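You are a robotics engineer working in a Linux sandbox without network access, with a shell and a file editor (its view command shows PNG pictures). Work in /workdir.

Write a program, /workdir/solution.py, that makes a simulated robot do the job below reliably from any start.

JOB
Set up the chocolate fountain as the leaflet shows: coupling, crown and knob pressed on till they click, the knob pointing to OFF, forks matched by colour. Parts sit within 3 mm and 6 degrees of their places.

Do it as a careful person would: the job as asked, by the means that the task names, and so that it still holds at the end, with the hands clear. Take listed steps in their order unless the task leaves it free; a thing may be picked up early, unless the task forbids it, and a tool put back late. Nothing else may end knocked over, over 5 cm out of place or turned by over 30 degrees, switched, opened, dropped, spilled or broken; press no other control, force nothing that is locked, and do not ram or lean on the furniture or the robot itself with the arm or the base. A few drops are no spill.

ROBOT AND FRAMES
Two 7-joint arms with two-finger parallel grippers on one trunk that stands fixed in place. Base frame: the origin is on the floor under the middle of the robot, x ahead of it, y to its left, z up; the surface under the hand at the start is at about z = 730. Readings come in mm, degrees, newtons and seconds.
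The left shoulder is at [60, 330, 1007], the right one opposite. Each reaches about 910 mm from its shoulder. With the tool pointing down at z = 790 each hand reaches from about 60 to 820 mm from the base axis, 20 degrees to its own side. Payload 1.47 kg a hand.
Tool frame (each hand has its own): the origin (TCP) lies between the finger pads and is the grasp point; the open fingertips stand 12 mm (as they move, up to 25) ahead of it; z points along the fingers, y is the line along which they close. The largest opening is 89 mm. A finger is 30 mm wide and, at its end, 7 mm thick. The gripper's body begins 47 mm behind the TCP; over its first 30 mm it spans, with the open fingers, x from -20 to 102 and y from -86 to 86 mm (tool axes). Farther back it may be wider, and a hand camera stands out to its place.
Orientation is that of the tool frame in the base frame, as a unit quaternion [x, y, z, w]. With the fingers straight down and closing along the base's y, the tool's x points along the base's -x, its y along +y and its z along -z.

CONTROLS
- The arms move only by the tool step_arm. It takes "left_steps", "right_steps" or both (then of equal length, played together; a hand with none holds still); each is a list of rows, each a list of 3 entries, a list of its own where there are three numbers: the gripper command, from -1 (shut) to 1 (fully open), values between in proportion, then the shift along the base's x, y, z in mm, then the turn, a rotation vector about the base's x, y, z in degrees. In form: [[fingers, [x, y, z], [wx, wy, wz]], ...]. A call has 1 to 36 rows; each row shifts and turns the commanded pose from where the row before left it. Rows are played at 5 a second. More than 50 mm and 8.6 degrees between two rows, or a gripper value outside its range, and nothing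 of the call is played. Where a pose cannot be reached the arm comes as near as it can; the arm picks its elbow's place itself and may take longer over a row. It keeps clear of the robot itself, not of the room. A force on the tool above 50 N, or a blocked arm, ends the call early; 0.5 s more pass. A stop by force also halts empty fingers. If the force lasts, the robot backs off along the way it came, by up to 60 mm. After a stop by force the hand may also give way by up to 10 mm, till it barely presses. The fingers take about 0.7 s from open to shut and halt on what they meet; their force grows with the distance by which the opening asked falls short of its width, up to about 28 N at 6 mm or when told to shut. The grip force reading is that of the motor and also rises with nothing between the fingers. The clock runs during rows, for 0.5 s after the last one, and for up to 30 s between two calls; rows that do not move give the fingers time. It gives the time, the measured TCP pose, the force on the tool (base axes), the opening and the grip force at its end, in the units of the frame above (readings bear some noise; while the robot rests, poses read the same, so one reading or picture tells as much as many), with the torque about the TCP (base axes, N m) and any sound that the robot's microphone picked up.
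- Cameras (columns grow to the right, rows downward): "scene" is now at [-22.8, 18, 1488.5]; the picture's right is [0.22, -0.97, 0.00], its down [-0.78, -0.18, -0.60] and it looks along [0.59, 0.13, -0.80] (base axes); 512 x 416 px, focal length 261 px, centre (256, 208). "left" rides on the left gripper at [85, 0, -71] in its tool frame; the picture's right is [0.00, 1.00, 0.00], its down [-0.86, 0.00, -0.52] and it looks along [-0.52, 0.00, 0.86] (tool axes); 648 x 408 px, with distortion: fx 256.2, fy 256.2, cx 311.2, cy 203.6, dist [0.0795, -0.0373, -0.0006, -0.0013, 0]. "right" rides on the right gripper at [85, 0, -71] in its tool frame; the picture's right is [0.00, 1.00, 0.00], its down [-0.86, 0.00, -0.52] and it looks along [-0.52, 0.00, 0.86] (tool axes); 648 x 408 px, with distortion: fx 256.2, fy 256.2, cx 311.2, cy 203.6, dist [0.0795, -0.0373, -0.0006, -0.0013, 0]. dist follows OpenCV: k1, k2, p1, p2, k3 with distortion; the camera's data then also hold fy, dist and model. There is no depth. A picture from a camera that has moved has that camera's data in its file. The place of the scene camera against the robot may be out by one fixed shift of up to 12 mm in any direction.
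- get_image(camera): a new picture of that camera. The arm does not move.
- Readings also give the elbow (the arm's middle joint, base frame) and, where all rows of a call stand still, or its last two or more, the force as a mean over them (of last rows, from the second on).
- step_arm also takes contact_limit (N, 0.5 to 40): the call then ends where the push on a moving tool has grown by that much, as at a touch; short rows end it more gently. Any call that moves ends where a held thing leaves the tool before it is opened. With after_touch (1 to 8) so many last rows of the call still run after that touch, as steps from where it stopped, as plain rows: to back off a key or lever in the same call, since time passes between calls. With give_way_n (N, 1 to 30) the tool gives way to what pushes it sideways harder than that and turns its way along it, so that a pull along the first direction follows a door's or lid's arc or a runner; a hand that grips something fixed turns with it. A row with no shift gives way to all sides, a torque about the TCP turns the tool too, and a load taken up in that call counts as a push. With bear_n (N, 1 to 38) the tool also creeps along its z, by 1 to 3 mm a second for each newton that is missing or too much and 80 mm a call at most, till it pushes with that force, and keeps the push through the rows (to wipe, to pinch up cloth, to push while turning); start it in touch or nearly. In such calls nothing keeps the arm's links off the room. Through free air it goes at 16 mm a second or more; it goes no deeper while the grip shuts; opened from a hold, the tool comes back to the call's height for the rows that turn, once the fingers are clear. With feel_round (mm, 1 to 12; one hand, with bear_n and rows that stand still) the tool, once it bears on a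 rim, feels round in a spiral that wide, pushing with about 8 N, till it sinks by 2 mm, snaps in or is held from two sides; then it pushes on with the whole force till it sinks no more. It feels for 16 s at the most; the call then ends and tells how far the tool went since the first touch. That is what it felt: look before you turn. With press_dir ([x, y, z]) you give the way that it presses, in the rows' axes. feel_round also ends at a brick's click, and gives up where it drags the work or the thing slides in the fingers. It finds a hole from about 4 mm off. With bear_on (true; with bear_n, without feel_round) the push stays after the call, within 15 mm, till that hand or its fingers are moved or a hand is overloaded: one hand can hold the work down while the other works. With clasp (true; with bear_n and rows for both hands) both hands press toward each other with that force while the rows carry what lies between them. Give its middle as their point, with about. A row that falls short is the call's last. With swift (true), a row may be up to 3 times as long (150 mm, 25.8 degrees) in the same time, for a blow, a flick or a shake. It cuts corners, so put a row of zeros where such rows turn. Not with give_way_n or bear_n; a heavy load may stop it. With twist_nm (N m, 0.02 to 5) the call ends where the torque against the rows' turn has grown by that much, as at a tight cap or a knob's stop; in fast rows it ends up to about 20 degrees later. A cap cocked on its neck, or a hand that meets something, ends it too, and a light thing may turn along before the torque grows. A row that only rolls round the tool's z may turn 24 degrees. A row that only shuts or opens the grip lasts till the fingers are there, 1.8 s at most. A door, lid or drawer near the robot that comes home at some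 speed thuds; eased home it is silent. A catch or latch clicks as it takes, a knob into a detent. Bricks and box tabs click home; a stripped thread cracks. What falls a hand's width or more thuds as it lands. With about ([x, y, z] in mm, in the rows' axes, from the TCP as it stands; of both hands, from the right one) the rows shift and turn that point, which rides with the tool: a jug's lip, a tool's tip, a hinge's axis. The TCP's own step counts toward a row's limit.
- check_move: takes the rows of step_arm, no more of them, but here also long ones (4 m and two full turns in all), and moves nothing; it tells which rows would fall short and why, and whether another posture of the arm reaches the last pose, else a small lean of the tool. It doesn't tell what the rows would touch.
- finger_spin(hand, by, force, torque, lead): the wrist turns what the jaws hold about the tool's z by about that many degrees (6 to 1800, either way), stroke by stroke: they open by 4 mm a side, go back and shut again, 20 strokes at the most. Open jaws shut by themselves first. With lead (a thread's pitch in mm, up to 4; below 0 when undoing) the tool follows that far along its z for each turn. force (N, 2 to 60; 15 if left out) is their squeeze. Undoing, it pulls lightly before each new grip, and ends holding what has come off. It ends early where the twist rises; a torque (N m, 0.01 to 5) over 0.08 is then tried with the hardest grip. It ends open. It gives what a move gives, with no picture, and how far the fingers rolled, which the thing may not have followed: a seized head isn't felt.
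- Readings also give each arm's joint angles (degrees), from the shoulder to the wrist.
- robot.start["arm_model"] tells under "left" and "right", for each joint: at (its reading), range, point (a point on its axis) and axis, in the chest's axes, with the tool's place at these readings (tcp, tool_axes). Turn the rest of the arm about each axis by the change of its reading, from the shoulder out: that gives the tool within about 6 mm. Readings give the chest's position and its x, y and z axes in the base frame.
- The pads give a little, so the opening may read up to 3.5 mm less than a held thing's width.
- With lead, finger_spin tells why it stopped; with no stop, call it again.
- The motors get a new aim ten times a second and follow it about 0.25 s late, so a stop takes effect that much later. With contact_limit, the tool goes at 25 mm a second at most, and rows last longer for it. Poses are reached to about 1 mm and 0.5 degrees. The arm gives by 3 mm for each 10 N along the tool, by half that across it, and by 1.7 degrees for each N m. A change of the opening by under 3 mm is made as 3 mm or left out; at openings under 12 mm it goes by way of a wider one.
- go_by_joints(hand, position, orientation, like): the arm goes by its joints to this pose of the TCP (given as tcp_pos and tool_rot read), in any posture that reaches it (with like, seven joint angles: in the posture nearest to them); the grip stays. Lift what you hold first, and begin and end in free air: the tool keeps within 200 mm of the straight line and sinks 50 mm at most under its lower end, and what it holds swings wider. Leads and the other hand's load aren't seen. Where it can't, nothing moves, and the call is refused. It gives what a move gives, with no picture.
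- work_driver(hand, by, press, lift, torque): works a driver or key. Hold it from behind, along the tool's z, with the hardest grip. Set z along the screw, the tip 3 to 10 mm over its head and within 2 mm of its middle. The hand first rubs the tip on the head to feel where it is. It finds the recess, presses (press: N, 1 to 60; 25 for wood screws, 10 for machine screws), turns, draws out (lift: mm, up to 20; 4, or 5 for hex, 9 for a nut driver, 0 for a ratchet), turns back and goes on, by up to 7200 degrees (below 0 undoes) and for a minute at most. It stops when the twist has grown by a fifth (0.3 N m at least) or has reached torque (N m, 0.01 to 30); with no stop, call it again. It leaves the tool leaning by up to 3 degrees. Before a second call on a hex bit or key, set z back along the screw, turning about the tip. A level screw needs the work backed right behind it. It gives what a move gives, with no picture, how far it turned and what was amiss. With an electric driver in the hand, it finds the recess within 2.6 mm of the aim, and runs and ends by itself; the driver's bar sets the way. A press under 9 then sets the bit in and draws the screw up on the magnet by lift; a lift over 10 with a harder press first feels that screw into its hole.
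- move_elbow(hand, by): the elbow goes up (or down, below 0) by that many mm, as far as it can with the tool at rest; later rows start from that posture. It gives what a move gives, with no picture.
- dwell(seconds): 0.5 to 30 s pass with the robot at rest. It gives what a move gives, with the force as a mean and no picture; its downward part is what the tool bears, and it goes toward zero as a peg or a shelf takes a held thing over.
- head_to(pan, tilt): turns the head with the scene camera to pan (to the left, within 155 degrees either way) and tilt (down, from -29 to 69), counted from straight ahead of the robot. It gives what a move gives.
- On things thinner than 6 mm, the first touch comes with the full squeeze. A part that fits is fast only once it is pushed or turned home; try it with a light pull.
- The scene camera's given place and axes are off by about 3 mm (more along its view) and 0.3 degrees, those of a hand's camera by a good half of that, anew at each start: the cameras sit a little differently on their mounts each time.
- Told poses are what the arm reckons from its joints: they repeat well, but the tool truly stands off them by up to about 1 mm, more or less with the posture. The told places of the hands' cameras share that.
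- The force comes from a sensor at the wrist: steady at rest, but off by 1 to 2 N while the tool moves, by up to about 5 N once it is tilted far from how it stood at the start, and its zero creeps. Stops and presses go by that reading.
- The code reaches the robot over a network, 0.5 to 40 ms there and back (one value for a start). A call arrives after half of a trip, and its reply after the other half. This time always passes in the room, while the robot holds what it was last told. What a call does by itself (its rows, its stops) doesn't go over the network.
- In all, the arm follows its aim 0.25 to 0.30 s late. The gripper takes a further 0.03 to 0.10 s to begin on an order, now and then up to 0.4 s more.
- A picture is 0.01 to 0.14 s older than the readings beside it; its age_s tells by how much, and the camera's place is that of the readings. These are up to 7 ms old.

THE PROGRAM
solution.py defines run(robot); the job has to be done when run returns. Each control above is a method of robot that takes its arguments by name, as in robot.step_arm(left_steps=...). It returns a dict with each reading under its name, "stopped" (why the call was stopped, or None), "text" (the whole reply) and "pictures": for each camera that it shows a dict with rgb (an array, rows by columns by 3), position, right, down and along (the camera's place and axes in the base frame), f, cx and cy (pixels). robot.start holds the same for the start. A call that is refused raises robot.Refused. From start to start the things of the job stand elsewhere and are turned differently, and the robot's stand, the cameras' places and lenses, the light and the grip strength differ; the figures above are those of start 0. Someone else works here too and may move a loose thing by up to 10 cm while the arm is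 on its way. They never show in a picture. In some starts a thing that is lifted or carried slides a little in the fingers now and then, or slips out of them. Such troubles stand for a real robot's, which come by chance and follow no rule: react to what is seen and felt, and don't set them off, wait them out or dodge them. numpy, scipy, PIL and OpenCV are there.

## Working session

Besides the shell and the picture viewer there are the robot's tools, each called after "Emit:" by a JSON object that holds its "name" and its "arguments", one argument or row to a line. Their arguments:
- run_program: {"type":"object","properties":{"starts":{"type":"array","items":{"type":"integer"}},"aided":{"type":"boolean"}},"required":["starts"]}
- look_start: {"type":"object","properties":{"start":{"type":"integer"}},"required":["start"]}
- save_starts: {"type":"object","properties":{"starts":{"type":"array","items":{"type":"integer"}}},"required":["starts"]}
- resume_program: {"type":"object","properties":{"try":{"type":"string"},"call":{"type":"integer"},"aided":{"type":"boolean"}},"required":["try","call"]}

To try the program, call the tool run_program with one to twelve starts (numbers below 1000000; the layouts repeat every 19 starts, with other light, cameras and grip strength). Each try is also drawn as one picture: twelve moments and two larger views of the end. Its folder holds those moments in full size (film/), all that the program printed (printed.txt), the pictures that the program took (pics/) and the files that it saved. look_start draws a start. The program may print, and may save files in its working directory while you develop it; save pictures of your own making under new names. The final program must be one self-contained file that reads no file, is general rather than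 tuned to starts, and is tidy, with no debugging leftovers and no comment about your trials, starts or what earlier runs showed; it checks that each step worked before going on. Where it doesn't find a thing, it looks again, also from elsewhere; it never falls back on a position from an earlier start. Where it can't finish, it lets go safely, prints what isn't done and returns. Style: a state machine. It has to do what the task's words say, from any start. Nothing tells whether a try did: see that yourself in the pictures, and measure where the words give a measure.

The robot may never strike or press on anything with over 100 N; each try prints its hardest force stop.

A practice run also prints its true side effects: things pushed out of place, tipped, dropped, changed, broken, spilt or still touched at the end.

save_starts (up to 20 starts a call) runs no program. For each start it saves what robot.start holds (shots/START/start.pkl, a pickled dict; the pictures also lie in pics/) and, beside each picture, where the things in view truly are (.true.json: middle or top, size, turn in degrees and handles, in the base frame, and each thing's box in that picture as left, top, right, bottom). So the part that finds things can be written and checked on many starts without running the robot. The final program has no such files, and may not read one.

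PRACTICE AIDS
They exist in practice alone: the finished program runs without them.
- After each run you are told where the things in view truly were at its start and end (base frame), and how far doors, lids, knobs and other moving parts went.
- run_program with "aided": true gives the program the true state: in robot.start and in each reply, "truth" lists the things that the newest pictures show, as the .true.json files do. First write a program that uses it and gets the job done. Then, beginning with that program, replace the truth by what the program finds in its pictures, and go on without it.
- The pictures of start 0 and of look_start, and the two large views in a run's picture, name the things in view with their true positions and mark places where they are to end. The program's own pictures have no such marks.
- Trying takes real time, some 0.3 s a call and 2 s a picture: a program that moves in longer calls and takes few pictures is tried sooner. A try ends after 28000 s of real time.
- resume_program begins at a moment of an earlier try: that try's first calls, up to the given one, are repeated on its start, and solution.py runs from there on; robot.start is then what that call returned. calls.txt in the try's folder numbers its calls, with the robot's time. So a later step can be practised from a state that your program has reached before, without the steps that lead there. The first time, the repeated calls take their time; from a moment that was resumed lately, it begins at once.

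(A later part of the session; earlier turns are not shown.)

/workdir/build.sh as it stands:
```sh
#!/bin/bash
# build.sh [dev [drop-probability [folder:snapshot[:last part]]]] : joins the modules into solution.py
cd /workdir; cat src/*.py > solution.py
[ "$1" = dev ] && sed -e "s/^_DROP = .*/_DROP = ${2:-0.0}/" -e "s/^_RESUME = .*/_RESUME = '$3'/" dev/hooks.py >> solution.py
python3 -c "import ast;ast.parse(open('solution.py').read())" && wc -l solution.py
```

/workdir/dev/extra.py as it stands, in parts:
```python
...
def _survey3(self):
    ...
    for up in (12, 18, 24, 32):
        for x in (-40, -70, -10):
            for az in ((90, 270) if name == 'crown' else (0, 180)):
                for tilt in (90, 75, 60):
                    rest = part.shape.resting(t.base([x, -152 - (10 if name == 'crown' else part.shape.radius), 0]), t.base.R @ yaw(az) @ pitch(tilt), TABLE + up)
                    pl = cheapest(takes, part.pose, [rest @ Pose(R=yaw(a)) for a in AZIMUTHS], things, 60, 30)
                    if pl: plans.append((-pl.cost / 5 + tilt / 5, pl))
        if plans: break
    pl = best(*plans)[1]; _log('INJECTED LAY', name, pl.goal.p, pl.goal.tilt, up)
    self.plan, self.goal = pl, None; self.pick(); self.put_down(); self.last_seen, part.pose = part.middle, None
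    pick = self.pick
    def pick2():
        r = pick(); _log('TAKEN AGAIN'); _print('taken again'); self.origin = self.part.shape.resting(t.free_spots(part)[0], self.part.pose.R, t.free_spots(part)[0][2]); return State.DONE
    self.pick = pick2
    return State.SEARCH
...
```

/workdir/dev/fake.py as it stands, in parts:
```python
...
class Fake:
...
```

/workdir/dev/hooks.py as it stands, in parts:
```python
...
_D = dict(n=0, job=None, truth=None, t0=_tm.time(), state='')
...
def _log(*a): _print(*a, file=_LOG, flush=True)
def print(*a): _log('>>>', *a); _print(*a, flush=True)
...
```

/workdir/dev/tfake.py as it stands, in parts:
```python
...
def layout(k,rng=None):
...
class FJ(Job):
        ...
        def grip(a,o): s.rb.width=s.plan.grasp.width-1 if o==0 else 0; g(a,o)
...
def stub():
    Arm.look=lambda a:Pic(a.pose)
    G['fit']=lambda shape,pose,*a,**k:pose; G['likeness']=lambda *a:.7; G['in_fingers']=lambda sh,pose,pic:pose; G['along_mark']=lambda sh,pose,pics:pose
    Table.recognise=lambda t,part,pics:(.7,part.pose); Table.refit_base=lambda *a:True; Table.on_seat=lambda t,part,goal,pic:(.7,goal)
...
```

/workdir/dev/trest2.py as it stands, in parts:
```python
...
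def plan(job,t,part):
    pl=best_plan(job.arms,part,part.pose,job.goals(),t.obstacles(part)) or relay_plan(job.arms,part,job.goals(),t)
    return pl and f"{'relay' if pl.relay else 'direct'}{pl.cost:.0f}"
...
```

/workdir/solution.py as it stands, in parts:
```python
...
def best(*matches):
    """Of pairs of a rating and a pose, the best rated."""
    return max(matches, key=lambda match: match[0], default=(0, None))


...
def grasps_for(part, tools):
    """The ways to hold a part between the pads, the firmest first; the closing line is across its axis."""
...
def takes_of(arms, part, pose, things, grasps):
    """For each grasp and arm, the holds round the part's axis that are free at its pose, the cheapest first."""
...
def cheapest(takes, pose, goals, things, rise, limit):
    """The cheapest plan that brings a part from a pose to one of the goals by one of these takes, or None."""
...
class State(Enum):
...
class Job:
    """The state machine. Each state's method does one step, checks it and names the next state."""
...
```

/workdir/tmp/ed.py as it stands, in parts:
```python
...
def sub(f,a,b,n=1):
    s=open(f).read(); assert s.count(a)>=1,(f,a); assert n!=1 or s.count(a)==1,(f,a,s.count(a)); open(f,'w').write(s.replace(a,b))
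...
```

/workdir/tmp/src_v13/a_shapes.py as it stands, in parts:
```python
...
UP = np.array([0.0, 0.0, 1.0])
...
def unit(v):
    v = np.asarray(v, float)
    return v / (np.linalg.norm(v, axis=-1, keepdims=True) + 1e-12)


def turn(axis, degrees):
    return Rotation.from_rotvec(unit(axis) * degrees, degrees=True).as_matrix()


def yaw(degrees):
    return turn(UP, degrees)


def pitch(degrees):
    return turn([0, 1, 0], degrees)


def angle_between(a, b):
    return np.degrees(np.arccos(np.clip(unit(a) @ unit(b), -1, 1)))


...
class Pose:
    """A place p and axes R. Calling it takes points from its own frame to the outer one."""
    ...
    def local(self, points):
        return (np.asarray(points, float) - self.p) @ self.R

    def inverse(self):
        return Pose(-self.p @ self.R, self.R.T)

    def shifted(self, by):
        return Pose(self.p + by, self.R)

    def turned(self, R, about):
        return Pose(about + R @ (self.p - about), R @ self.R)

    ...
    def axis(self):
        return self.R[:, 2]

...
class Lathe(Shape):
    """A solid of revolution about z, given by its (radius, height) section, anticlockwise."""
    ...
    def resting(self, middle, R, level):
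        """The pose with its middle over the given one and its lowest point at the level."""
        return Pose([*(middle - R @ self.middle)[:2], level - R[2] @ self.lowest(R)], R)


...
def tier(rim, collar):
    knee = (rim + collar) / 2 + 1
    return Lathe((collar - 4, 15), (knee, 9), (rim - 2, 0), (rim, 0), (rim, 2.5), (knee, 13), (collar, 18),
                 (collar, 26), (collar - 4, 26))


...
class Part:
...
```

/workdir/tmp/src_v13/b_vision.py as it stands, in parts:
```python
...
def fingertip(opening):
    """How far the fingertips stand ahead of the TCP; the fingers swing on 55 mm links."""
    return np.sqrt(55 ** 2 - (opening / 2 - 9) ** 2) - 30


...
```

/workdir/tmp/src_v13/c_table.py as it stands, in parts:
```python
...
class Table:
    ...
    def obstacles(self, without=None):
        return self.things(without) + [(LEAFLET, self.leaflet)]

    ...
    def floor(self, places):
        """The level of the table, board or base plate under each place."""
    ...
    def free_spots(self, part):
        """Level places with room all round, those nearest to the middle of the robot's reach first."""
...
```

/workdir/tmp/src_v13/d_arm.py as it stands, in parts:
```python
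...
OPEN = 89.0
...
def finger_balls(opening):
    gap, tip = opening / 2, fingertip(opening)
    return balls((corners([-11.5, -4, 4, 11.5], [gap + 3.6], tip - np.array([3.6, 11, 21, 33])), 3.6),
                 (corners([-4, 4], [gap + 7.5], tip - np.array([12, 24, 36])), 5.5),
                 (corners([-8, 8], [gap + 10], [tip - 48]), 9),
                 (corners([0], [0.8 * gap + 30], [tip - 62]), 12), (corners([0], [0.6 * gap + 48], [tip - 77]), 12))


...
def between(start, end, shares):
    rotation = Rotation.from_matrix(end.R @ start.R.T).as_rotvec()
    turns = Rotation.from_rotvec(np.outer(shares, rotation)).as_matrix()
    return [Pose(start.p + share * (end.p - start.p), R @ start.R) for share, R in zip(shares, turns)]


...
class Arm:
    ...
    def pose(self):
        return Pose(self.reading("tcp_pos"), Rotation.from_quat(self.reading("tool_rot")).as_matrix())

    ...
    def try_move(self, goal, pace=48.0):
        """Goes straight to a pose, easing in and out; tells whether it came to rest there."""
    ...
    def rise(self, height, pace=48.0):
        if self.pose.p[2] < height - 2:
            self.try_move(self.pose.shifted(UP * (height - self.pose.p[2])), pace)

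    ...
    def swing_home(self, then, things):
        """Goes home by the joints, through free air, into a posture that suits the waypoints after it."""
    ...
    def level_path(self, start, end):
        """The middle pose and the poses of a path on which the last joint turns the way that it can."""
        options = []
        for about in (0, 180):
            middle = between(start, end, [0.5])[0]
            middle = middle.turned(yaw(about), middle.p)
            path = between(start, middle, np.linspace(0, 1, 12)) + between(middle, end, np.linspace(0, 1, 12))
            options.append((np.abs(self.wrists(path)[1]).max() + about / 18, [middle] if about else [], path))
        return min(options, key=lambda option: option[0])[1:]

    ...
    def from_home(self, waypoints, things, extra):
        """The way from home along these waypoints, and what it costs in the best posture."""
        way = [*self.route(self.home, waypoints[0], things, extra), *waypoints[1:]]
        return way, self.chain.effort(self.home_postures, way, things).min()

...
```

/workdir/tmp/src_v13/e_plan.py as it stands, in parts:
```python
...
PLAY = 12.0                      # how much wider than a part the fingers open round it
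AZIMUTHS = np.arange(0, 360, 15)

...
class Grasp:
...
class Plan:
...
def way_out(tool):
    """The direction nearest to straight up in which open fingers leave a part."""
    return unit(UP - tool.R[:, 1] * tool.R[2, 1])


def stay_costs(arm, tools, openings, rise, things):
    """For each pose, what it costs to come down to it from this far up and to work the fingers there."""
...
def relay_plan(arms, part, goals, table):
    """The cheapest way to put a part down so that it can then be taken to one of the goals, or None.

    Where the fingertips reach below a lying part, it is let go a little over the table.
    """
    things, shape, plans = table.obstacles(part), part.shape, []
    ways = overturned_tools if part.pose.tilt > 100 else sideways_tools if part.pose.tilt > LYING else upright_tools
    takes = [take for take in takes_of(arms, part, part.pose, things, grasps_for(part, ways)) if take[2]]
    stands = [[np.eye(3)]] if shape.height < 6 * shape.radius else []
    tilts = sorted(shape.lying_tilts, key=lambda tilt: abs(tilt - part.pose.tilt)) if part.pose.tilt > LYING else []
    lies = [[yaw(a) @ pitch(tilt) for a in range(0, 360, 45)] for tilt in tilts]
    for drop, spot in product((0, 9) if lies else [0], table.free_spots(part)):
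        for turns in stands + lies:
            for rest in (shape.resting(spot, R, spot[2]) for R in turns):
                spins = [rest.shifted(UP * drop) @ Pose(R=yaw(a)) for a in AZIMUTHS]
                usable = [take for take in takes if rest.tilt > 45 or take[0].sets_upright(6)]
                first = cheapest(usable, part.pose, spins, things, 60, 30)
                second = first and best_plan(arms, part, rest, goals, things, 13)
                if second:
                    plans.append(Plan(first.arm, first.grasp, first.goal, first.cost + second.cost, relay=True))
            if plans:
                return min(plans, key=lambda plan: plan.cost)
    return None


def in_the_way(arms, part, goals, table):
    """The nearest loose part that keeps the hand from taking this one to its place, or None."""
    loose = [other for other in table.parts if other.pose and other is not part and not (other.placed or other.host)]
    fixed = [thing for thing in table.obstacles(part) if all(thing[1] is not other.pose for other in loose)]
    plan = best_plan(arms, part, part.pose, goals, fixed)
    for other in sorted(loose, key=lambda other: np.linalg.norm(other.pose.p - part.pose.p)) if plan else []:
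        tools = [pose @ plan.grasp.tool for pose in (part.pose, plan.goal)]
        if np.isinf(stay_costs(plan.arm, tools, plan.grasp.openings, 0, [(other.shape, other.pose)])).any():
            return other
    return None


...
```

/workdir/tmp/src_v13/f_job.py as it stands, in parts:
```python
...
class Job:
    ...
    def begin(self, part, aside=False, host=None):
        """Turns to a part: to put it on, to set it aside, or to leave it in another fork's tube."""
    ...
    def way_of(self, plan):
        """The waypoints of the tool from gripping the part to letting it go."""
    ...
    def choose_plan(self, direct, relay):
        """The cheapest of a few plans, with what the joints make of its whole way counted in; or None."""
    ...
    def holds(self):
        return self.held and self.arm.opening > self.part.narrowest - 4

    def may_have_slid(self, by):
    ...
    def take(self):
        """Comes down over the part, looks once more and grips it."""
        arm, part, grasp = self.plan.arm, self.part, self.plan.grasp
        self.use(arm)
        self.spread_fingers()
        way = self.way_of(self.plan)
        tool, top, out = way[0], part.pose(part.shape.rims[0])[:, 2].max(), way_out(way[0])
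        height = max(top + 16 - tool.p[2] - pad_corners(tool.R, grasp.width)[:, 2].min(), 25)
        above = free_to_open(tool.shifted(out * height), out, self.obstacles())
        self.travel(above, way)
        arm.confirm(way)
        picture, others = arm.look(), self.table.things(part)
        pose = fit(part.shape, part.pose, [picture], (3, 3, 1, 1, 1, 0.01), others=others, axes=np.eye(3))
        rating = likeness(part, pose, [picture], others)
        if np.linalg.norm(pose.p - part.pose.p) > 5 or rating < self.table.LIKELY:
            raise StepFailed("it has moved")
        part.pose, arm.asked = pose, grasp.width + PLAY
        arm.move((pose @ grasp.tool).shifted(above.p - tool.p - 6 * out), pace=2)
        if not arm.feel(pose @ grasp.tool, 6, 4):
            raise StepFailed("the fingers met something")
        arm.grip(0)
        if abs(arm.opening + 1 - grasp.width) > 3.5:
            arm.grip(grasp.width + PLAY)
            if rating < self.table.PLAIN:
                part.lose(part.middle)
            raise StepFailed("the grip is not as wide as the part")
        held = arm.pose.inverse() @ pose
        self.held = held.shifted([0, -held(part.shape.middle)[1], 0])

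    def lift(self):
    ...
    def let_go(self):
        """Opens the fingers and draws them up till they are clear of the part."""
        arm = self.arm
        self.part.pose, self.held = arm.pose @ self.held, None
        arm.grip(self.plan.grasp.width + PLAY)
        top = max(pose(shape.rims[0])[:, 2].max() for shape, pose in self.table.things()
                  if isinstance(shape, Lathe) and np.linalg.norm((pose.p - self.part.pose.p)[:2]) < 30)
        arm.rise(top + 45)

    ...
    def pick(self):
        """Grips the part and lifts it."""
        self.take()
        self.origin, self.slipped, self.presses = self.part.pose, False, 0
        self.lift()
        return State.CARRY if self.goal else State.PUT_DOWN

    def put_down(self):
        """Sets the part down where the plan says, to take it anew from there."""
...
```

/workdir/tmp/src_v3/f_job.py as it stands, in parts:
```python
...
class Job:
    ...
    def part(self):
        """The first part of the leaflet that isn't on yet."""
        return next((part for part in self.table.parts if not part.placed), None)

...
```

View /workdir/runs/035_start57/film.png

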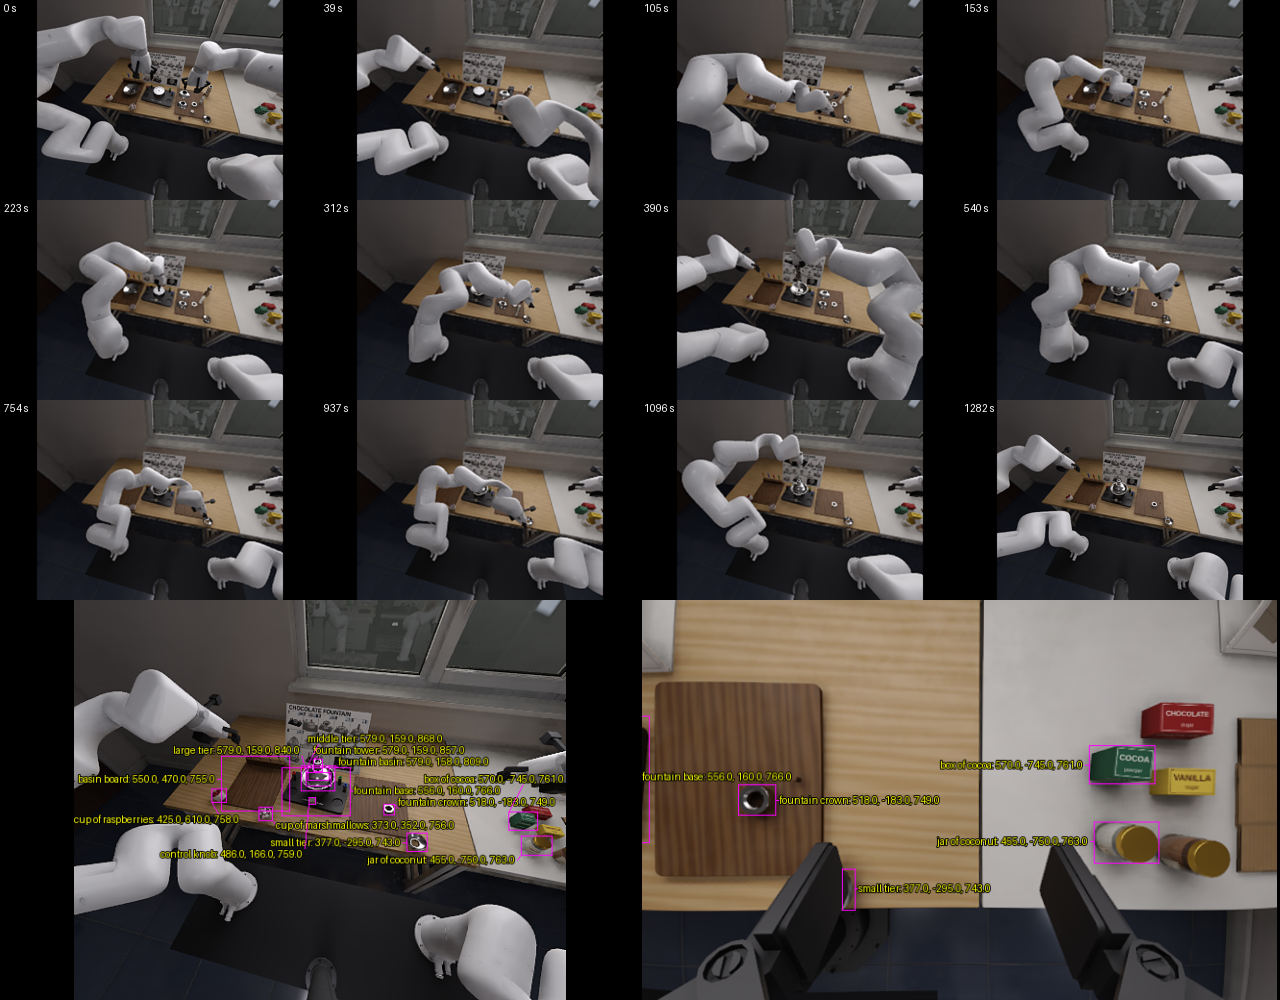

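```bash
cd /workdir; ls runs/035_start57/pics | tail -12; grep -n "def tier" -A22 src/a_shapes.py; grep -n "class Part" -A95 src/a_shapes.py; sed -n 1,40p dev/tflip.py
```

```text
743_left.json
743_left.png
745_left.json
745_left.png
748_left.json
748_left.png
750_left.json
750_left.png
752_left.json
752_left.png
754_left.json
754_left.png
310:def tier(rim, collar):
311-    knee = (rim + collar) / 2 + 1
312-    return Lathe((collar - 4, 15), (knee, 9), (rim - 2, 0), (rim, 0), (rim, 2.5), (knee, 13), (collar, 18),
313-                 (collar, 26), (collar - 4, 26))
314-
315-
316-CUP = Lathe((0, 0), (23, 0), (27.5, 37), (24.8, 37), (24, 28), (0, 28))
317-FORK = Lathe((0, 0), (1.5, 0), (1.5, 73), (3, 73), (6, 80), (6, 117), (4, 121), (0, 121))
318-HANDLE = (74, 121)               # the coloured stretch of a fork
319-FORK_LYING = 88                  # its tilt on a level top
320-TUBE = Lathe((4.5, 20), (8, 20), (8, 62), (9.5, 62), (9.5, 72), (8, 72), (4.5, 67))
321-TUBES = [(12, 130), (50, 96), (50, -96), (12, -130)]
322-WELLS = [(-61.6, 113.3), (-61.6, -113.3)]
323-STEM = (-93, 0)
324-PEG = (0, -95, 0)                # where the auger stands on its board
325-RACK = 130                       # how far back on their board the forks stand
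326-FORK_COLOURS = ("green", "blue", "yellow", "red")
327-
328-# The base's frame stands on the table under the drive shaft: x to the back, y to the left.
329-BASE = Group((Block((-115, -150, 0), (70, 150, 20)), (0, 0, 0)),
330-             (Lathe((0, 20), (52, 20), (52, 66), (41, 66), (38.5, 63.5), (38.5, 60), (3.7, 60), (3.7, 72), (0, 72)),
331-              (0, 0, 0)),
332-             (Lathe((0, 20), (3, 20), (3, 31), (0, 31)), (*STEM, 0)),
343:class Part:
344-    name: str
345-    shape: Lathe
346-    colour: str
347-    bands: list                  # where it may be gripped: lowest and highest level, and the width there
348-    seat: tuple                  # its origin when assembled, in the base's frame
349-    travel: float                # how far it slides down onto its seat
350-    press: tuple = None          # if it clicks on: the level of its top and the opening to press there with
351-    drag: float = 0.0            # the friction that it meets on the way down
352-    neck: float = np.inf         # its width above the bands, where the fingers catch it if it slides
353-    pose: Pose = None
354-    placed: bool = False
355-    host: "Part" = None          # for a fork that was in the way, the fork in whose tube it waits
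356-    ghosts: list = field(default_factory=list)      # places where a close look didn't show it
357-
358-    def lose(self, place):
359-        """Notes that the part isn't at the place where it seemed to be."""
360-        self.ghosts.append(place)
361-        self.pose = None
362-
363-    @property
364-    def middle(self):
365-        return self.pose(self.shape.middle)
366-
367-    @property
368-    def target(self):
369-        return (self.host or self).seat
370-
371-    @property
372-    def narrowest(self):
373-        return min(self.neck, *(width for _, _, width in self.bands))
374-
375-    @property
376-    def lift(self):
377-        """How far it has to rise to be clear of what it stands on or in."""
378-        return 62.0 if self.shape is FORK else self.headroom + 3
379-
380-    @property
381-    def headroom(self):
382-        """How far over the mouth of its seat it is brought; a cup breaks if it falls far."""
383-        return 12.0 if self.shape is CUP else 25.0 + self.sag
384-
385-    @property
386-    def sag(self):
387-        """How much lower than it seems it may hang; a tall part shows end on, so that a slide is hard to see."""
388-        return 20.0 if self.shape.height > 100 else 0.0
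389-
390-    @property
391-    def hover(self):
392-        return self.travel + self.headroom
393-
394-    @property
395-    def most_short(self):
396-        """How far above its seat it may be let go."""
397-        return self.travel / 2 if self.press else 2.0
398-
399-    @property
400-    def most_left(self):
401-        """How far above its seat it may seem to stop without having caught on something."""
402-        return self.travel - 3 if self.press else 35.0 if self.shape is FORK else 6.0
403-
404-    @property
405-    def most_off(self):
406-        """How far its middle may seem to be from its place; a fork leans in its tube."""
407-        return 6.0 if self.shape is FORK else 3.0
408-
409-
410-def parts_of_leaflet():
411-    """The parts in the order in which the leaflet puts them on."""
412-    knob = Lathe((0, 0), (14.4, 0), (14.4, 17), (13.6, 18), (0, 18))
413-    coupling = Lathe((0, 12), (4.2, 12), (4.2, 2), (6.3, 0), (10.5, 0), (10.5, 14), (3.6, 14), (3.6, 28), (0, 28))
414-    basin = Lathe((12, 0), (38, 0), (38, 6), (78, 27), (78, 39), (75, 39), (74, 29), (37, 9), (37, 4.5), (29, 4.5),
415-                  (29, 19), (26, 17), (26, 4.5), (12, 4.5))
416-    auger = Lathe((0, 0), (11, 0), (11, 100), (5, 100), (5, 106), (2.7, 112), (0, 112))
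417-    tower = Lathe((14.5, 0), (25, 0), (25, 47), (22, 47), (22, 76), (19, 76), (19, 105), (16, 105), (16, 125),
418-                  (12.5, 125), (12.5, 2))
419-    crown = Lathe((18.5, 0), (20, 0), (20, 9), (22.4, 9), (22.4, 18), (15, 18), (12, 15), (12, 9), (16.5, 9), (16.5, 2))
420-    return [
421-        Part("knob", knob, "white", [(0, 18, 28.8)], (*STEM, 20), 11, press=(18, 0)),
422-        Part("coupling", coupling, "black", [(0, 14, 21)], (0, 0, 60), 12, press=(28, 0), drag=8, neck=7),
423-        Part("basin", basin, "steel", [(7, 19, 58)], (0, 0, 60), 28),
424-        Part("auger", auger, "white", [(55, 100, 22)], (0, 0, 74), 14, neck=7),
425-        Part("tower", tower, "steel", [(105, 125, 32), (76, 105, 38)], (0, 0, 64.5), 122),
426-        Part("large tier", tier(58, 26.5), "steel", [(18, 26, 53)], (0, 0, 96.5), 93),
427-        Part("middle tier", tier(48, 23.5), "steel", [(18, 26, 47)], (0, 0, 125), 65),
428-        Part("small tier", tier(38, 20.5), "steel", [(18, 26, 41)], (0, 0, 153.5), 36),
429-        Part("crown", crown, "steel", [(9, 18, 44.8)], (0, 0, 181.5), 8, press=(18, 30)),
430-        Part("raspberries", CUP, "any", [(25, 37, 55)], (*WELLS[0], 9), 11),
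431-        Part("marshmallows", CUP, "any", [(25, 37, 55)], (*WELLS[1], 9), 11),
432-        *[Part(f"{colour} fork", FORK, colour, [(82, 117, 12), (30, 72, 6)], None, 52) for colour in FORK_COLOURS],
433-    ]
434-
from tfake import *
stub()
def flipped(name,tilt,seed):
    def change(job):
        t=job.table; rng=np.random.default_rng(seed)
        for p in t.parts:
            if p.name==name: job.begin(p); break
            p.pose=t.base@Pose(p.seat); p.placed=True
        spots=t.free_spots(p); s=spots[rng.integers(len(spots))]
        if seed%2: s=np.r_[p.middle[:2],t.floor(p.middle[None])[0]]
        p.pose=p.shape.resting(s,yaw(rng.uniform(0,360))@pitch(tilt if tilt else p.shape.lying_tilts[0]),s[2])
        job.next_part=lambda: State.DONE
    return change
for name,tilt in eval(sys.argv[1]):
    print(name,tilt)
    for k in (0,3,6,9,12,15): play(k,0,flipped(name,tilt,k))
```

```bash
cd /workdir; python3 - <<'E'
import sys,glob,cv2,numpy as np,json
sys.path.insert(0,'tmp')
fs=sorted(glob.glob('runs/035_start57/pics/*.png'))[-4:]
ims=[]
for f in fs:
    im=cv2.imread(f); ims.append(im)
a=np.vstack([np.hstack(ims[:2]),np.hstack(ims[2:])]); cv2.imwrite('tmp/a.png',a); print(fs, a.shape)
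E
ls runs/035_start57/pics | grep png | tr '\n' ' '
```

```text
['runs/035_start57/pics/748_left.png', 'runs/035_start57/pics/750_left.png', 'runs/035_start57/pics/752_left.png', 'runs/035_start57/pics/754_left.png'] (816, 1296, 3)
000_left.png 000_right.png 000_scene.png 009_left.png 011_left.png 013_left.png 016_left.png 018_left.png 020_left.png 024_right.png 026_right.png 029_right.png 031_right.png 033_right.png 036_right.png 043_left.png 045_left.png 049_left.png 061_left.png 063_left.png 066_left.png 068_left.png 073_left.png 076_left.png 079_left.png 088_left.png 090_left.png 095_left.png 106_left.png 108_left.png 110_left.png 112_left.png 114_left.png 120_left.png 129_left.png 144_left.png 148_left.png 151_left.png 154_left.png 162_left.png 164_left.png 171_left.png 176_left.png 178_left.png 181_left.png 191_left.png 193_left.png 195_left.png 197_left.png 199_left.png 202_left.png 204_left.png 206_left.png 209_left.png 217_left.png 219_left.png 228_left.png 232_right.png 235_right.png 238_right.png 245_right.png 248_right.png 257_right.png 259_right.png 261_right.png 267_right.png 274_right.png 276_right.png 285_right.png 287_right.png 289_right.png 292_right.png 300_right.png 302_right.png 311_right.png 315_left.png 317_left.png 320_left.png 331_left.png 333_left.png 335_left.png 337_left.png 339_left.png 343_left.png 348_left.png 352_left.png 361_left.png 363_left.png 365_left.png 367_left.png 369_left.png 371_left.png 377_left.png 379_left.png 387_left.png 389_left.png 391_left.png 393_left.png 396_left.png 398_left.png 400_left.png 402_left.png 410_left.png 412_left.png 414_left.png 416_left.png 419_left.png 421_left.png 423_left.png 425_left.png 433_left.png 435_left.png 437_left.png 439_left.png 442_left.png 444_left.png 446_left.png 448_left.png 456_left.png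 458_left.png 460_left.png 462_left.png 464_left.png 466_left.png 469_left.png 471_left.png 479_left.png 481_left.png 483_left.png 485_left.png 487_left.png 489_left.png 491_left.png 493_left.png 497_left.png 499_left.png 501_left.png 503_left.png 515_left.png 517_left.png 519_left.png 521_left.png 523_left.png 525_left.png 529_right.png 531_right.png 533_right.png 535_right.png 537_right.png 539_right.png 542_left.png 544_left.png 546_left.png 548_left.png 551_left.png 553_left.png 555_left.png 557_left.png 561_left.png 563_left.png 565_left.png 567_left.png 578_left.png 580_left.png 582_left.png 584_left.png 586_left.png 588_left.png 592_right.png 594_right.png 596_right.png 598_right.png 600_right.png 602_right.png 605_left.png 609_left.png 614_left.png 616_left.png 619_left.png 621_left.png 623_left.png 625_left.png 628_left.png 630_left.png 632_left.png 634_left.png 645_left.png 647_left.png 649_left.png 652_left.png 654_left.png 656_left.png 659_right.png 661_right.png 663_right.png 665_right.png 667_right.png 669_right.png 672_left.png 674_left.png 676_left.png 678_left.png 681_left.png 683_left.png 685_left.png 687_left.png 691_left.png 693_left.png 695_left.png 697_left.png 708_left.png 710_left.png 712_left.png 714_left.png 716_left.png 718_left.png 721_right.png 723_right.png 725_right.png 727_right.png 729_right.png 731_right.png 737_left.png 739_left.png 743_left.png 745_left.png 748_left.png 750_left.png 752_left.png 754_left.png # Notes (dev only)
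```

View /workdir/tmp/a.png

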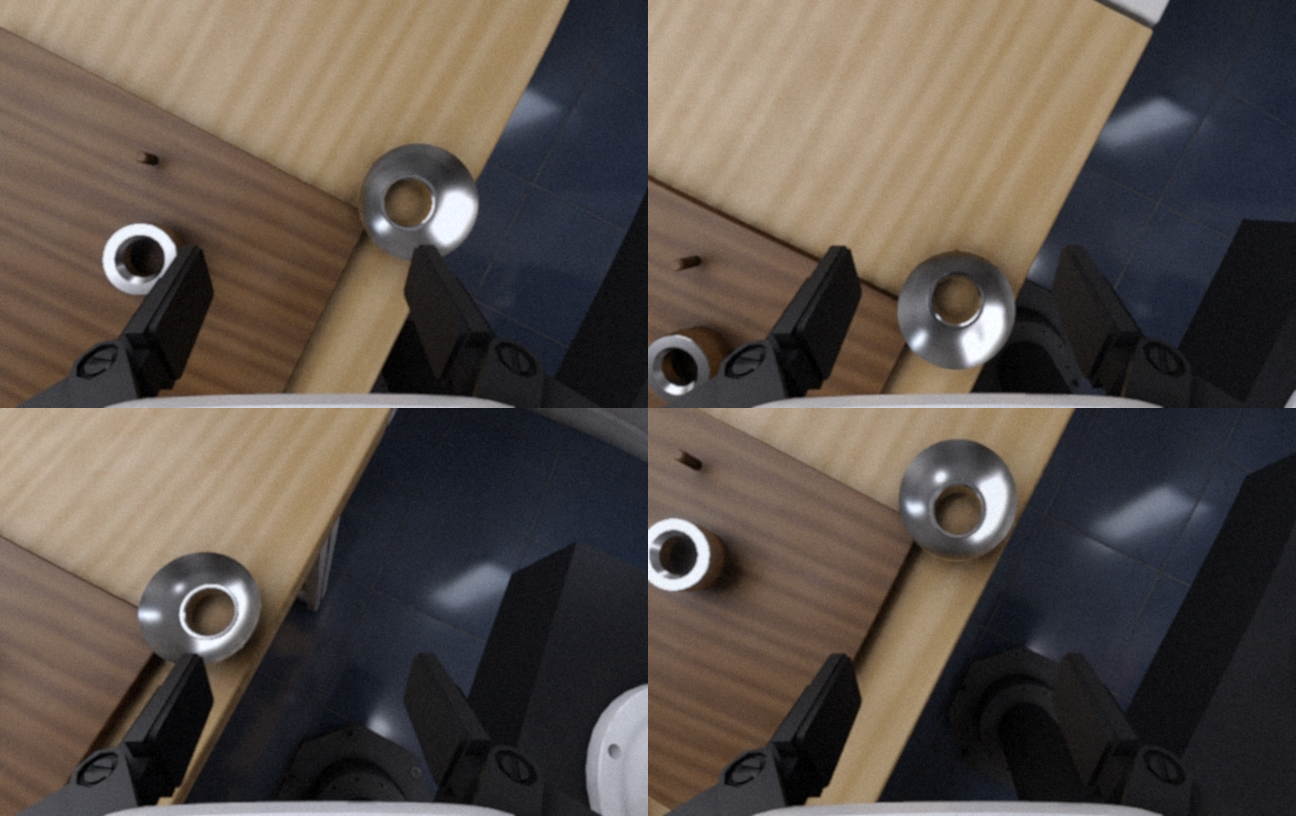

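```bash
cd /workdir/tmp; grep -n "def fingertip" -A4 ../src/*.py; grep -n "def resting" -A8 ../src/a_shapes.py; grep -n "def pitch" -A3 ../src/a_shapes.py;  grep -n "def turn" -A4 ../src/a_shapes.py; grep -n "tier(" ../src/*.py; python3 - <<'E'
from ed import *
sub(A,'''def tier(rim, collar):
    knee = (rim + collar) / 2 + 1
    return Lathe((collar - 4, 15), (knee, 9), (rim - 2, 0), (rim, 0), (rim, 2.5), (knee, 13), (collar, 18),
                 (collar, 26), (collar - 4, 26))


''','')
sub(A,'''    pose: Pose = None
    placed: bool = False
''','''    skirt: np.ndarray = None     # for a tier, two points within its wall: at the rim and further in
    pose: Pose = None
    placed: bool = False
''')
sub(A,'''def parts_of_leaflet():
''','''def tier(name, rim, collar, level, travel):
    knee = (rim + collar) / 2 + 1
    shape = Lathe((collar - 4, 15), (knee, 9), (rim - 2, 0), (rim, 0), (rim, 2.5), (knee, 13), (collar, 18),
                  (collar, 26), (collar - 4, 26))
    skirt = np.array([(rim - 1, 0, 1.5), (knee, 0, 11)])
    return Part(name, shape, "steel", [(18, 26, 2 * collar)], (0, 0, level), travel, skirt=skirt)


def parts_of_leaflet():
''')
sub(A,'''        Part("large tier", tier(58, 26.5), "steel", [(18, 26, 53)], (0, 0, 96.5), 93),
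        Part("middle tier", tier(48, 23.5), "steel", [(18, 26, 47)], (0, 0, 125), 65),
        Part("small tier", tier(38, 20.5), "steel", [(18, 26, 41)], (0, 0, 153.5), 36),
''','''        tier("large tier", 58, 26.5, 96.5, 93),
        tier("middle tier", 48, 23.5, 125, 65),
        tier("small tier", 38, 20.5, 153.5, 36),
''')
sub(E,'''def in_the_way(arms''','''def righting_plan(arms, part, table):
    """The cheapest way to pinch an overturned tier by its skirt and lean it so that it falls on its foot, or None."""
    if part.skirt is None or part.pose.tilt < 90:
        return None
    things, inward, plans = table.obstacles(part), unit(part.skirt[1] - part.skirt[0]), []
    spins = [Pose(R=yaw(a)) for a in AZIMUTHS]
    leans = [part.shape.resting(spot, spin.R @ pitch(-LEANING), spot[2]) for spot in table.free_spots(part)
             for spin in spins]
    for (rank, arm), across in product(enumerate(arms), ([0, 1, 0], [0, -1, 0])):
        tool = Pose(part.skirt[0] + (9 - fingertip(SKIRT)) * inward, np.c_[across, np.cross(inward, across), inward])
        starts, ends = [part.pose @ spin @ tool for spin in spins], [lean @ tool for lean in leans]
        picks, drops = (stay_costs(arm, tools, (SKIRT, SKIRT + PLAY), 90, things) for tools in (starts, ends))
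        for k, j in product(np.argsort(picks)[:6], np.argsort(drops)[:12]):
            cost = rank + picks[k] + drops[j] + angle_between(starts[k].axis, ends[j].axis) / 40
            if np.isfinite(cost) and starts[k].axis[2] < -0.3:
                plans.append(Plan(arm, Grasp(spins[k] @ tool, SKIRT, 0), leans[j] @ spins[k].inverse(), cost, True))
    return min(plans, key=lambda plan: plan.cost, default=None)


def in_the_way(arms''')
sub(E,'''AZIMUTHS = np''','''SKIRT = 5.5                      # how wide a tier's curved wall is between the pads
LEANING = 63.0                   # a tilt from which a tier falls on its foot and slides off a finger
AZIMUTHS = np''')
sub(E,'''                return min(plans, key=lambda plan: plan.cost)
    return None
''','''                return min(plans, key=lambda plan: plan.cost)
    return righting_plan(arms, part, table)
''')
sub(D,'''        options = []
        for about in (0, 180):
            middle = between(start, end, [0.5])[0]
            middle = middle.turned(yaw(about), middle.p)
''','''        options, rolls_over = [], start.R[2, 1] * end.R[2, 1] < -0.3
        for about in (0, 180):
            middle = between(start, end, [0.5])[0]
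            middle = middle.turned(turn(middle.axis if rolls_over else UP, about), middle.p)
''')
sub(F,'''        return self.held and self.arm.opening > self.part.narrowest - 4
''','''        return self.held and self.arm.opening > min(self.part.narrowest, self.plan.grasp.width) - 4
''')
sub(F,'''        held = arm.pose.inverse() @ pose
        self.held = held.shifted([0, -held(part.shape.middle)[1], 0])
''','''        held = arm.pose.inverse() @ pose
        self.held = held.shifted((grasp.tool.local(part.shape.middle) - held(part.shape.middle)) * [0, 1, 0])
''')
sub(F,'''        """Opens the fingers and draws them up till they are clear of the part."""
        arm = self.arm
        self.part.pose, self.held = arm.pose @ self.held, None
        arm.grip(self.plan.grasp.width + PLAY)
''','''        """Opens the fingers and draws them up till they are clear of the part; first back, if one is under it."""
        arm = self.arm
        self.part.pose, self.held = arm.pose @ self.held, None
        arm.grip(self.plan.grasp.width + PLAY)
        if abs(arm.pose.R[2, 1]) > 0.55:
            arm.try_move(arm.pose.shifted(way_out(arm.pose) * 60), pace=12)
''')
E
cd ../dev; cat > tright.py <<'E'
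from tfake import *
def flipped(k,name,seed):
    rb=Fake(k); job=FJ(rb); job.rb=rb; job.log=[]; t=job.table=layout(k); rng=np.random.default_rng(seed)
    for p in t.parts:
        if p.name==name: job.begin(p); break
        p.pose=t.base@Pose(p.seat); p.placed=True
    spots=t.free_spots(p); s=spots[rng.integers(len(spots))]
    if seed%2: s=np.r_[p.middle[:2],t.floor(p.middle[None])[0]]
    p.pose=p.shape.resting(s,yaw(rng.uniform(0,360))@pitch(180),s[2])
    for a in job.arms: a.grip(OPEN); a.rise(1070); a.swing_home([a.home],[])
    t0=time.time(); pl=job.choose_plan(True,True); dt=time.time()-t0
    if not pl: print(k,name,p.middle,'NONE',f'{dt:.0f}s'); return
    way=job.way_of(pl); eff=pl.arm.from_home([way[1],*way],t.obstacles(p),finger_balls(OPEN))[1]
    job.plan,job.goal=pl,None; job.true={q.name:q.pose for q in t.parts}
    try: job.pick(); job.put_down(); r='OK'
    except (StepFailed,rb.Refused) as e: r=str(e)
    print(k,name,s.round(),pl.arm.side,f'c{pl.cost:.1f} eff{eff:.1f} n{len(way)} shun{len(pl.arm.shunned)} z0',way[0].axis,'z1',way[-1].axis,'goal',pl.goal.p.round(),f't{pl.goal.tilt:.0f} top{max(w.p[2] for w in way):.0f} {dt:.0f}s',r,flush=True)
stub()
for k in eval(sys.argv[1]):
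    for name in ('large tier','middle tier','small tier'): flipped(k,name,k)
E
export OMP_NUM_THREADS=1; (timeout 100 python3 tright.py "(0,3,6,9)" > ../tmp/r0.txt 2>&1 & timeout 100 python3 tright.py "(12,15,17,11)" > ../tmp/r1.txt 2>&1; wait); cat ../tmp/r0.txt ../tmp/r1.txt; sed -n 40,80p tfake.py
```

```text
../src/b_vision.py:6:def fingertip(opening):
../src/b_vision.py-7-    """How far the fingertips stand ahead of the TCP; the fingers swing on 55 mm links."""
../src/b_vision.py-8-    return np.sqrt(55 ** 2 - (opening / 2 - 9) ** 2) - 30
../src/b_vision.py-9-
../src/b_vision.py-10-
245:    def resting(self, middle, R, level):
246-        """The pose with its middle over the given one and its lowest point at the level."""
247-        return Pose([*(middle - R @ self.middle)[:2], level - R[2] @ self.lowest(R)], R)
248-
249-
250-class Block(Shape):
251-    """A box between two corners; only its top shows edges, short of the rounded corners."""
252-
253-    def __init__(self, low, high):
45:def pitch(degrees):
46-    return turn([0, 1, 0], degrees)
47-
48-
37:def turn(axis, degrees):
38-    return Rotation.from_rotvec(unit(axis) * degrees, degrees=True).as_matrix()
39-
40-
41-def yaw(degrees):
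--
53:def turn_onto(a, b):
54-    """The shortest turn that takes direction a to direction b."""
55-    axis = np.cross(unit(a), unit(b))
56-    return turn(axis if np.linalg.norm(axis) > 1e-9 else [0, 1, 0], angle_between(a, b))
57-
--
89:    def turned(self, R, about):
90-        return Pose(about + R @ (self.p - about), R @ self.R)
91-
92-    @property
93-    def axis(self):
../src/a_shapes.py:310:def tier(rim, collar):
../src/a_shapes.py:426:        Part("large tier", tier(58, 26.5), "steel", [(18, 26, 53)], (0, 0, 96.5), 93),
../src/a_shapes.py:427:        Part("middle tier", tier(48, 23.5), "steel", [(18, 26, 47)], (0, 0, 125), 65),
../src/a_shapes.py:428:        Part("small tier", tier(38, 20.5), "steel", [(18, 26, 41)], (0, 0, 153.5), 36),
0 large tier [ 798. -198.  730.] right c2.4 eff0.7 n6 shun0 z0 [ 0.51  0.65 -0.57] z1 [ 0.85 -0.23 -0.47] goal [ 619. -123.  792.] t63 top896 0s OK
0 middle tier [ 774. -198.  730.] right c1.9 eff0.2 n6 shun0 z0 [ 0.68  0.28 -0.68] z1 [ 0.94 -0.   -0.34] goal [ 618. -126.  783.] t63 top859 0s OK
0 small tier [ 558. -342.  730.] right c2.5 eff0.7 n6 shun0 z0 [ 0.46  0.35 -0.82] z1 [ 0.99 -0.   -0.15] goal [ 618. -126.  774.] t63 top840 0s OK
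3 large tier [ 635. -190.  740.] left c1.3 eff2.6 n6 shun0 z0 [ 0.68 -0.47 -0.57] z1 [ 0.62 -0.62 -0.47] goal [ 622. -190.  792.] t63 top879 0s OK
3 middle tier [ 502. -180.  740.] left c1.8 eff1.2 n6 shun2 z0 [ 0.73 -0.06 -0.68] z1 [-0.   -0.94 -0.34] goal [ 462. -186.  783.] t63 top878 1s OK
3 small tier [ 564. -430.  730.] right c2.6 eff0.0 n6 shun0 z0 [ 0.52  0.25 -0.82] z1 [ 0.86 -0.49 -0.15] goal [ 548. -168.  774.] t63 top855 0s OK
6 large tier [ 630. -198.  740.] left c1.6 eff0.8 n6 shun0 z0 [ 0.62 -0.54 -0.57] z1 [ 0.44 -0.76 -0.47] goal [ 624. -188.  792.] t63 top879 0s OK
6 middle tier [ 630. -198.  740.] left c1.1 eff0.0 n6 shun0 z0 [ 0.66 -0.33 -0.68] z1 [ 0.47 -0.81 -0.34] goal [ 456. -188.  783.] t63 top863 1s OK
6 small tier [ 462. -438.  730.] right c3.4 eff2.3 n6 shun2 z0 [ 0.04 -0.58 -0.82] z1 [ 0.86  0.49 -0.15] goal [ 548. -444.  764.] t63 top840 1s OK
9 large tier [685. -90. 740.] left c1.3 eff1.1 n6 shun0 z0 [ 0.7  -0.43 -0.57] z1 [ 0.62 -0.62 -0.47] goal [670. -94. 792.] t63 top879 0s OK
9 middle tier [552. -80. 740.] left c0.9 eff1.7 n6 shun0 z0 [ 0.35 -0.65 -0.68] z1 [ 0.81 -0.47 -0.34] goal [500. -72. 783.] t63 top863 0s OK
9 small tier [ 431. -271.  730.] left c1.5 eff2.6 n6 shun0 z0 [ 0.4  -0.42 -0.82] z1 [ 0.49 -0.86 -0.15] goal [504. -68. 774.] t63 top838 0s OK
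12 large tier [ 630. -102.  740.] left c1.6 eff0.4 n6 shun0 z0 [ 0.68 -0.46 -0.57] z1 [ 0.62 -0.62 -0.47] goal [622. -94. 792.] t63 top879 0s OK
12 middle tier [ 606. -342.  730.] left c1.7 eff1.1 n6 shun0 z0 [ 0.32 -0.66 -0.68] z1 [ 0.91 -0.24 -0.34] goal [451. -75. 783.] t63 top868 0s OK
12 small tier [ 558. -342.  730.] right c2.8 eff3.0 n6 shun0 z0 [ 0.44  0.38 -0.82] z1 [ 0.86 -0.49 -0.15] goal [452. -72. 774.] t63 top855 0s OK
15 large tier [ 586. -188.  740.] left c1.5 eff1.4 n6 shun0 z0 [ 0.66 -0.49 -0.57] z1 [ 0.62 -0.62 -0.47] goal [ 574. -190.  792.] t63 top879 1s OK
15 middle tier [ 453. -181.  740.] left c0.9 eff4.0 n6 shun2 z0 [ 0.59 -0.43 -0.68] z1 [ 0.47 -0.81 -0.34] goal [ 576. -236.  783.] t63 top863 1s OK
15 small tier [ 337. -337.  730.] left c5.1 eff3.2 n6 shun2 z0 [ 0.36 -0.45 -0.82] z1 [ 0.96 -0.26 -0.15] goal [ 547. -195.  774.] t63 top840 1s OK
17 large tier [635. -90. 740.] right c2.1 eff1.6 n6 shun0 z0 [ 0.73  0.39 -0.57] z1 [ 0.88 -0.   -0.47] goal [ 786. -198.  782.] t63 top876 0s OK
17 middle tier [502. -80. 740.] left c1.0 eff2.5 n6 shun0 z0 [ 0.62 -0.39 -0.68] z1 [ 0.47 -0.81 -0.34] goal [504. -92. 783.] t63 top863 0s OK
17 small tier [ 398. -197.  740.] left c1.5 eff3.6 n6 shun2 z0 [ 0.13 -0.56 -0.82] z1 [ 0.7  -0.7  -0.15] goal [ 454. -190.  774.] t63 top838 1s OK
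11 large tier [ 685. -140.  740.] right c2.9 eff0.2 n6 shun0 z0 [ 0.22  0.79 -0.57] z1 [ 0.85 -0.23 -0.47] goal [ 835. -243.  782.] t63 top891 0s OK
11 middle tier [ 552. -130.  740.] left c1.5 eff3.5 n6 shun2 z0 [ 0.73 -0.   -0.68] z1 [ 0.66 -0.66 -0.34] goal [ 670. -142.  783.] t63 top863 1s OK
11 small tier [ 471. -284.  740.] left c1.6 eff1.3 n6 shun0 z0 [ 0.15 -0.56 -0.82] z1 [ 0.86 -0.49 -0.15] goal [ 500. -120.  774.] t63 top850 0s OK
        s.rb.width=0; g=Arm.grip
        def grip(a,o): s.rb.width=s.plan.grasp.width-1 if o==0 else 0; g(a,o)
        Arm.grip=grip; s.log+=[f'{s.part.name[:3]}:{s.plan.arm.side[0]}{s.plan.cost:.0f}'+('' if s.goal else '*')+('ASIDE' if s.aside else 'PARK' if s.part.host else '')]*int(s.plan.cost>7 or s.aside or bool(s.part.host))
        try: return super().take()
        finally: Arm.grip=g
    def let_go(s):
        s.rb.width=0; super().let_go(); s.true[s.part.name]=s.part.pose
class Pic:
    def __init__(s,tool): s.tool=tool
G=core.__dict__
def stub():
    Arm.look=lambda a:Pic(a.pose)
    G['fit']=lambda shape,pose,*a,**k:pose; G['likeness']=lambda *a:.7; G['in_fingers']=lambda sh,pose,pic:pose; G['along_mark']=lambda sh,pose,pics:pose
    Table.recognise=lambda t,part,pics:(.7,part.pose); Table.refit_base=lambda *a:True; Table.on_seat=lambda t,part,goal,pic:(.7,goal)
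def play(k,seed=0,change=None):
    rb=Fake(k); job=FJ(rb); job.rb=rb; job.table=layout(k,np.random.default_rng(seed) if seed else None); job.log=[]
    job.begin(job.table.parts[0])
    if change: change(job)
    elif seed: shuffle(job.table,np.random.default_rng(seed+100*k))
    job.true={p.name:p.pose for p in job.table.parts}; G['print']=lambda *a:job.log.append('<'+' '.join(a)+'>')
    low=[99,'']
    def watch(h,P,q):
        th=job.table.obstacles(job.part); j=rb.ch[h].forward(q[None])[0][0]; fa=(j[3]+np.linspace(0,1,5)[:,None]*(j[5]-j[3]))[None]
        r=min(clearance(*placed_balls([P],BODY),th)[0],clearance(fa,np.full((1,5),60.),th)[0])
        if r<low[0]: low[:]=r,job.part and job.part.name
    rb.watch=watch; t0=time.time(); job.run(); del G['print']
    print(k,seed,f'{rb.t:.0f}s sw{rb.swings} short{rb.short} gap{low[0]:.0f}@{low[1]} real{time.time()-t0:.0f}',' '.join(job.log).replace('<The fountain is set up.>','OK'),flush=True)
if __name__=='__main__':
    stub()
    for a in sys.argv[1:]: play(*map(int,a.split(':')))
```

```bash
cd /workdir; cat > dev/extra2.py <<'E'

# ---- dev only: lays tiers upside down, then the program has to right them
_survey0, _find0 = Job.survey, Job.find
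_Q = []
def _inject(self):
    t = self.table; part = next(p for p in t.parts if p.name == _Q[0]); self.begin(part); _D['tries'] = _D.get('tries', 0) + 1
    _find0(self); things = t.obstacles(part); plans = []
    takes = [k for k in takes_of(self.arms, part, part.pose, things, grasps_for(part, upright_tools) + grasps_for(part, sideways_tools)) if k[2]]
    takes = sorted([k for k in takes if abs(k[0].tool.R[2, 0]) > 0.7], key=lambda k: k[0].cost)[:8]
    for up, tilt in ((4, 135), (15, 135), (15, 120), (30, 135), (30, 120), (30, 108), (50, 120)):
        for spot in t.free_spots(part)[:3]:
            for az in range(0, 360, 45):
                rest = part.shape.resting(spot, yaw(az) @ pitch(tilt), spot[2] + up)
                pl = cheapest(takes, part.pose, [rest @ Pose(R=yaw(a)) for a in AZIMUTHS], things, 60, 30)
                if pl:
                    pl.relay = True; way = self.way_of(pl); e = pl.arm.from_home([way[1], *way], things, finger_balls(OPEN))[1]
                    if e < 8: plans.append((-pl.cost - e, pl))
            if plans: break
        if plans: break
    pl = best(*plans)[1]; _log('INJECTED LAY', part.name, pl.goal.p, pl.goal.tilt, up)
    self.plan, self.goal = pl, None; self.pick(); self.put_down(); self.last_seen, part.pose = part.middle, None
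    _D['seen_over'] = False
    return State.SEARCH
def _survey3(self):
    if self.surveys: return _survey0(self)
    _survey0(self)
    _Q.extend(['small tier', 'large tier'] if self.table.boards[1][1].p[0] > 520 else ['middle tier', 'small tier'])
    return _inject(self)
def _find3(self):
    r = _find0(self)
    if r is State.PICK and self.part.name == _Q[0]:
        if self.part.pose.tilt > 90: _D['seen_over'] = True
        elif self.part.pose.tilt < 25:
            print(self.part.name, 'RIGHTED' if _D['seen_over'] else 'did not fall upside down')
            if _D['seen_over'] or _D['tries'] >= 2: _Q.pop(0); _D['tries'] = 0
            return _inject(self) if _Q else State.DONE
    return r
Job.survey, Job.find = _survey3, _find3
Job.MOST_STEPS, Job.MOST_FAILURES = 22, 4
E
./build.sh dev; cat dev/extra2.py >> solution.py
cd dev; cat > tinj.py <<'E'
from tfake import *
stub(); src=open('extra2.py').read()
for k in (2,12):
  for name in ('small tier','middle tier','large tier'):
    rb=Fake(k); job=FJ(rb); job.rb=rb; job.log=[]; job.table=layout(k); job.true={q.name:q.pose for q in job.table.parts}
    for a in job.arms: a.grip(OPEN); a.rise(1070); a.swing_home([a.home],[])
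    ns=dict(G); ns.update(_D={},_log=print); exec(src.replace('Job.survey, Job.find = _survey3, _find3',''),ns); ns['_Q'].append(name); t0=time.time()
    try: ns['_inject'](job); print(k,name,'ok',time.time()-t0)
    except Exception as e: print(k,name,repr(e))
E
OMP_NUM_THREADS=1 timeout 120 python3 tinj.py
```

```text
2556 solution.py
INJECTED LAY small tier [ 486.   -402.36  796.91] 107.99999999985477 30
2 small tier ok 8.910207509994507
INJECTED LAY middle tier [ 510.   -137.26  812.82] 119.99999999981384 30
2 middle tier ok 7.895555734634399
INJECTED LAY large tier [ 565.96 -430.04  811.48] 119.99999999981384 30
2 large tier ok 7.83017110824585
INJECTED LAY small tier [ 462.   -210.74  804.16] 119.99999999981384 30
12 small tier ok 8.88745927810669
INJECTED LAY middle tier [497.26 -78.   812.82] 119.99999999981384 30
12 middle tier ok 8.118537425994873
INJECTED LAY large tier [ 630.   -354.74  811.48] 119.99999999981384 30
12 large tier ok 7.531418085098267
```

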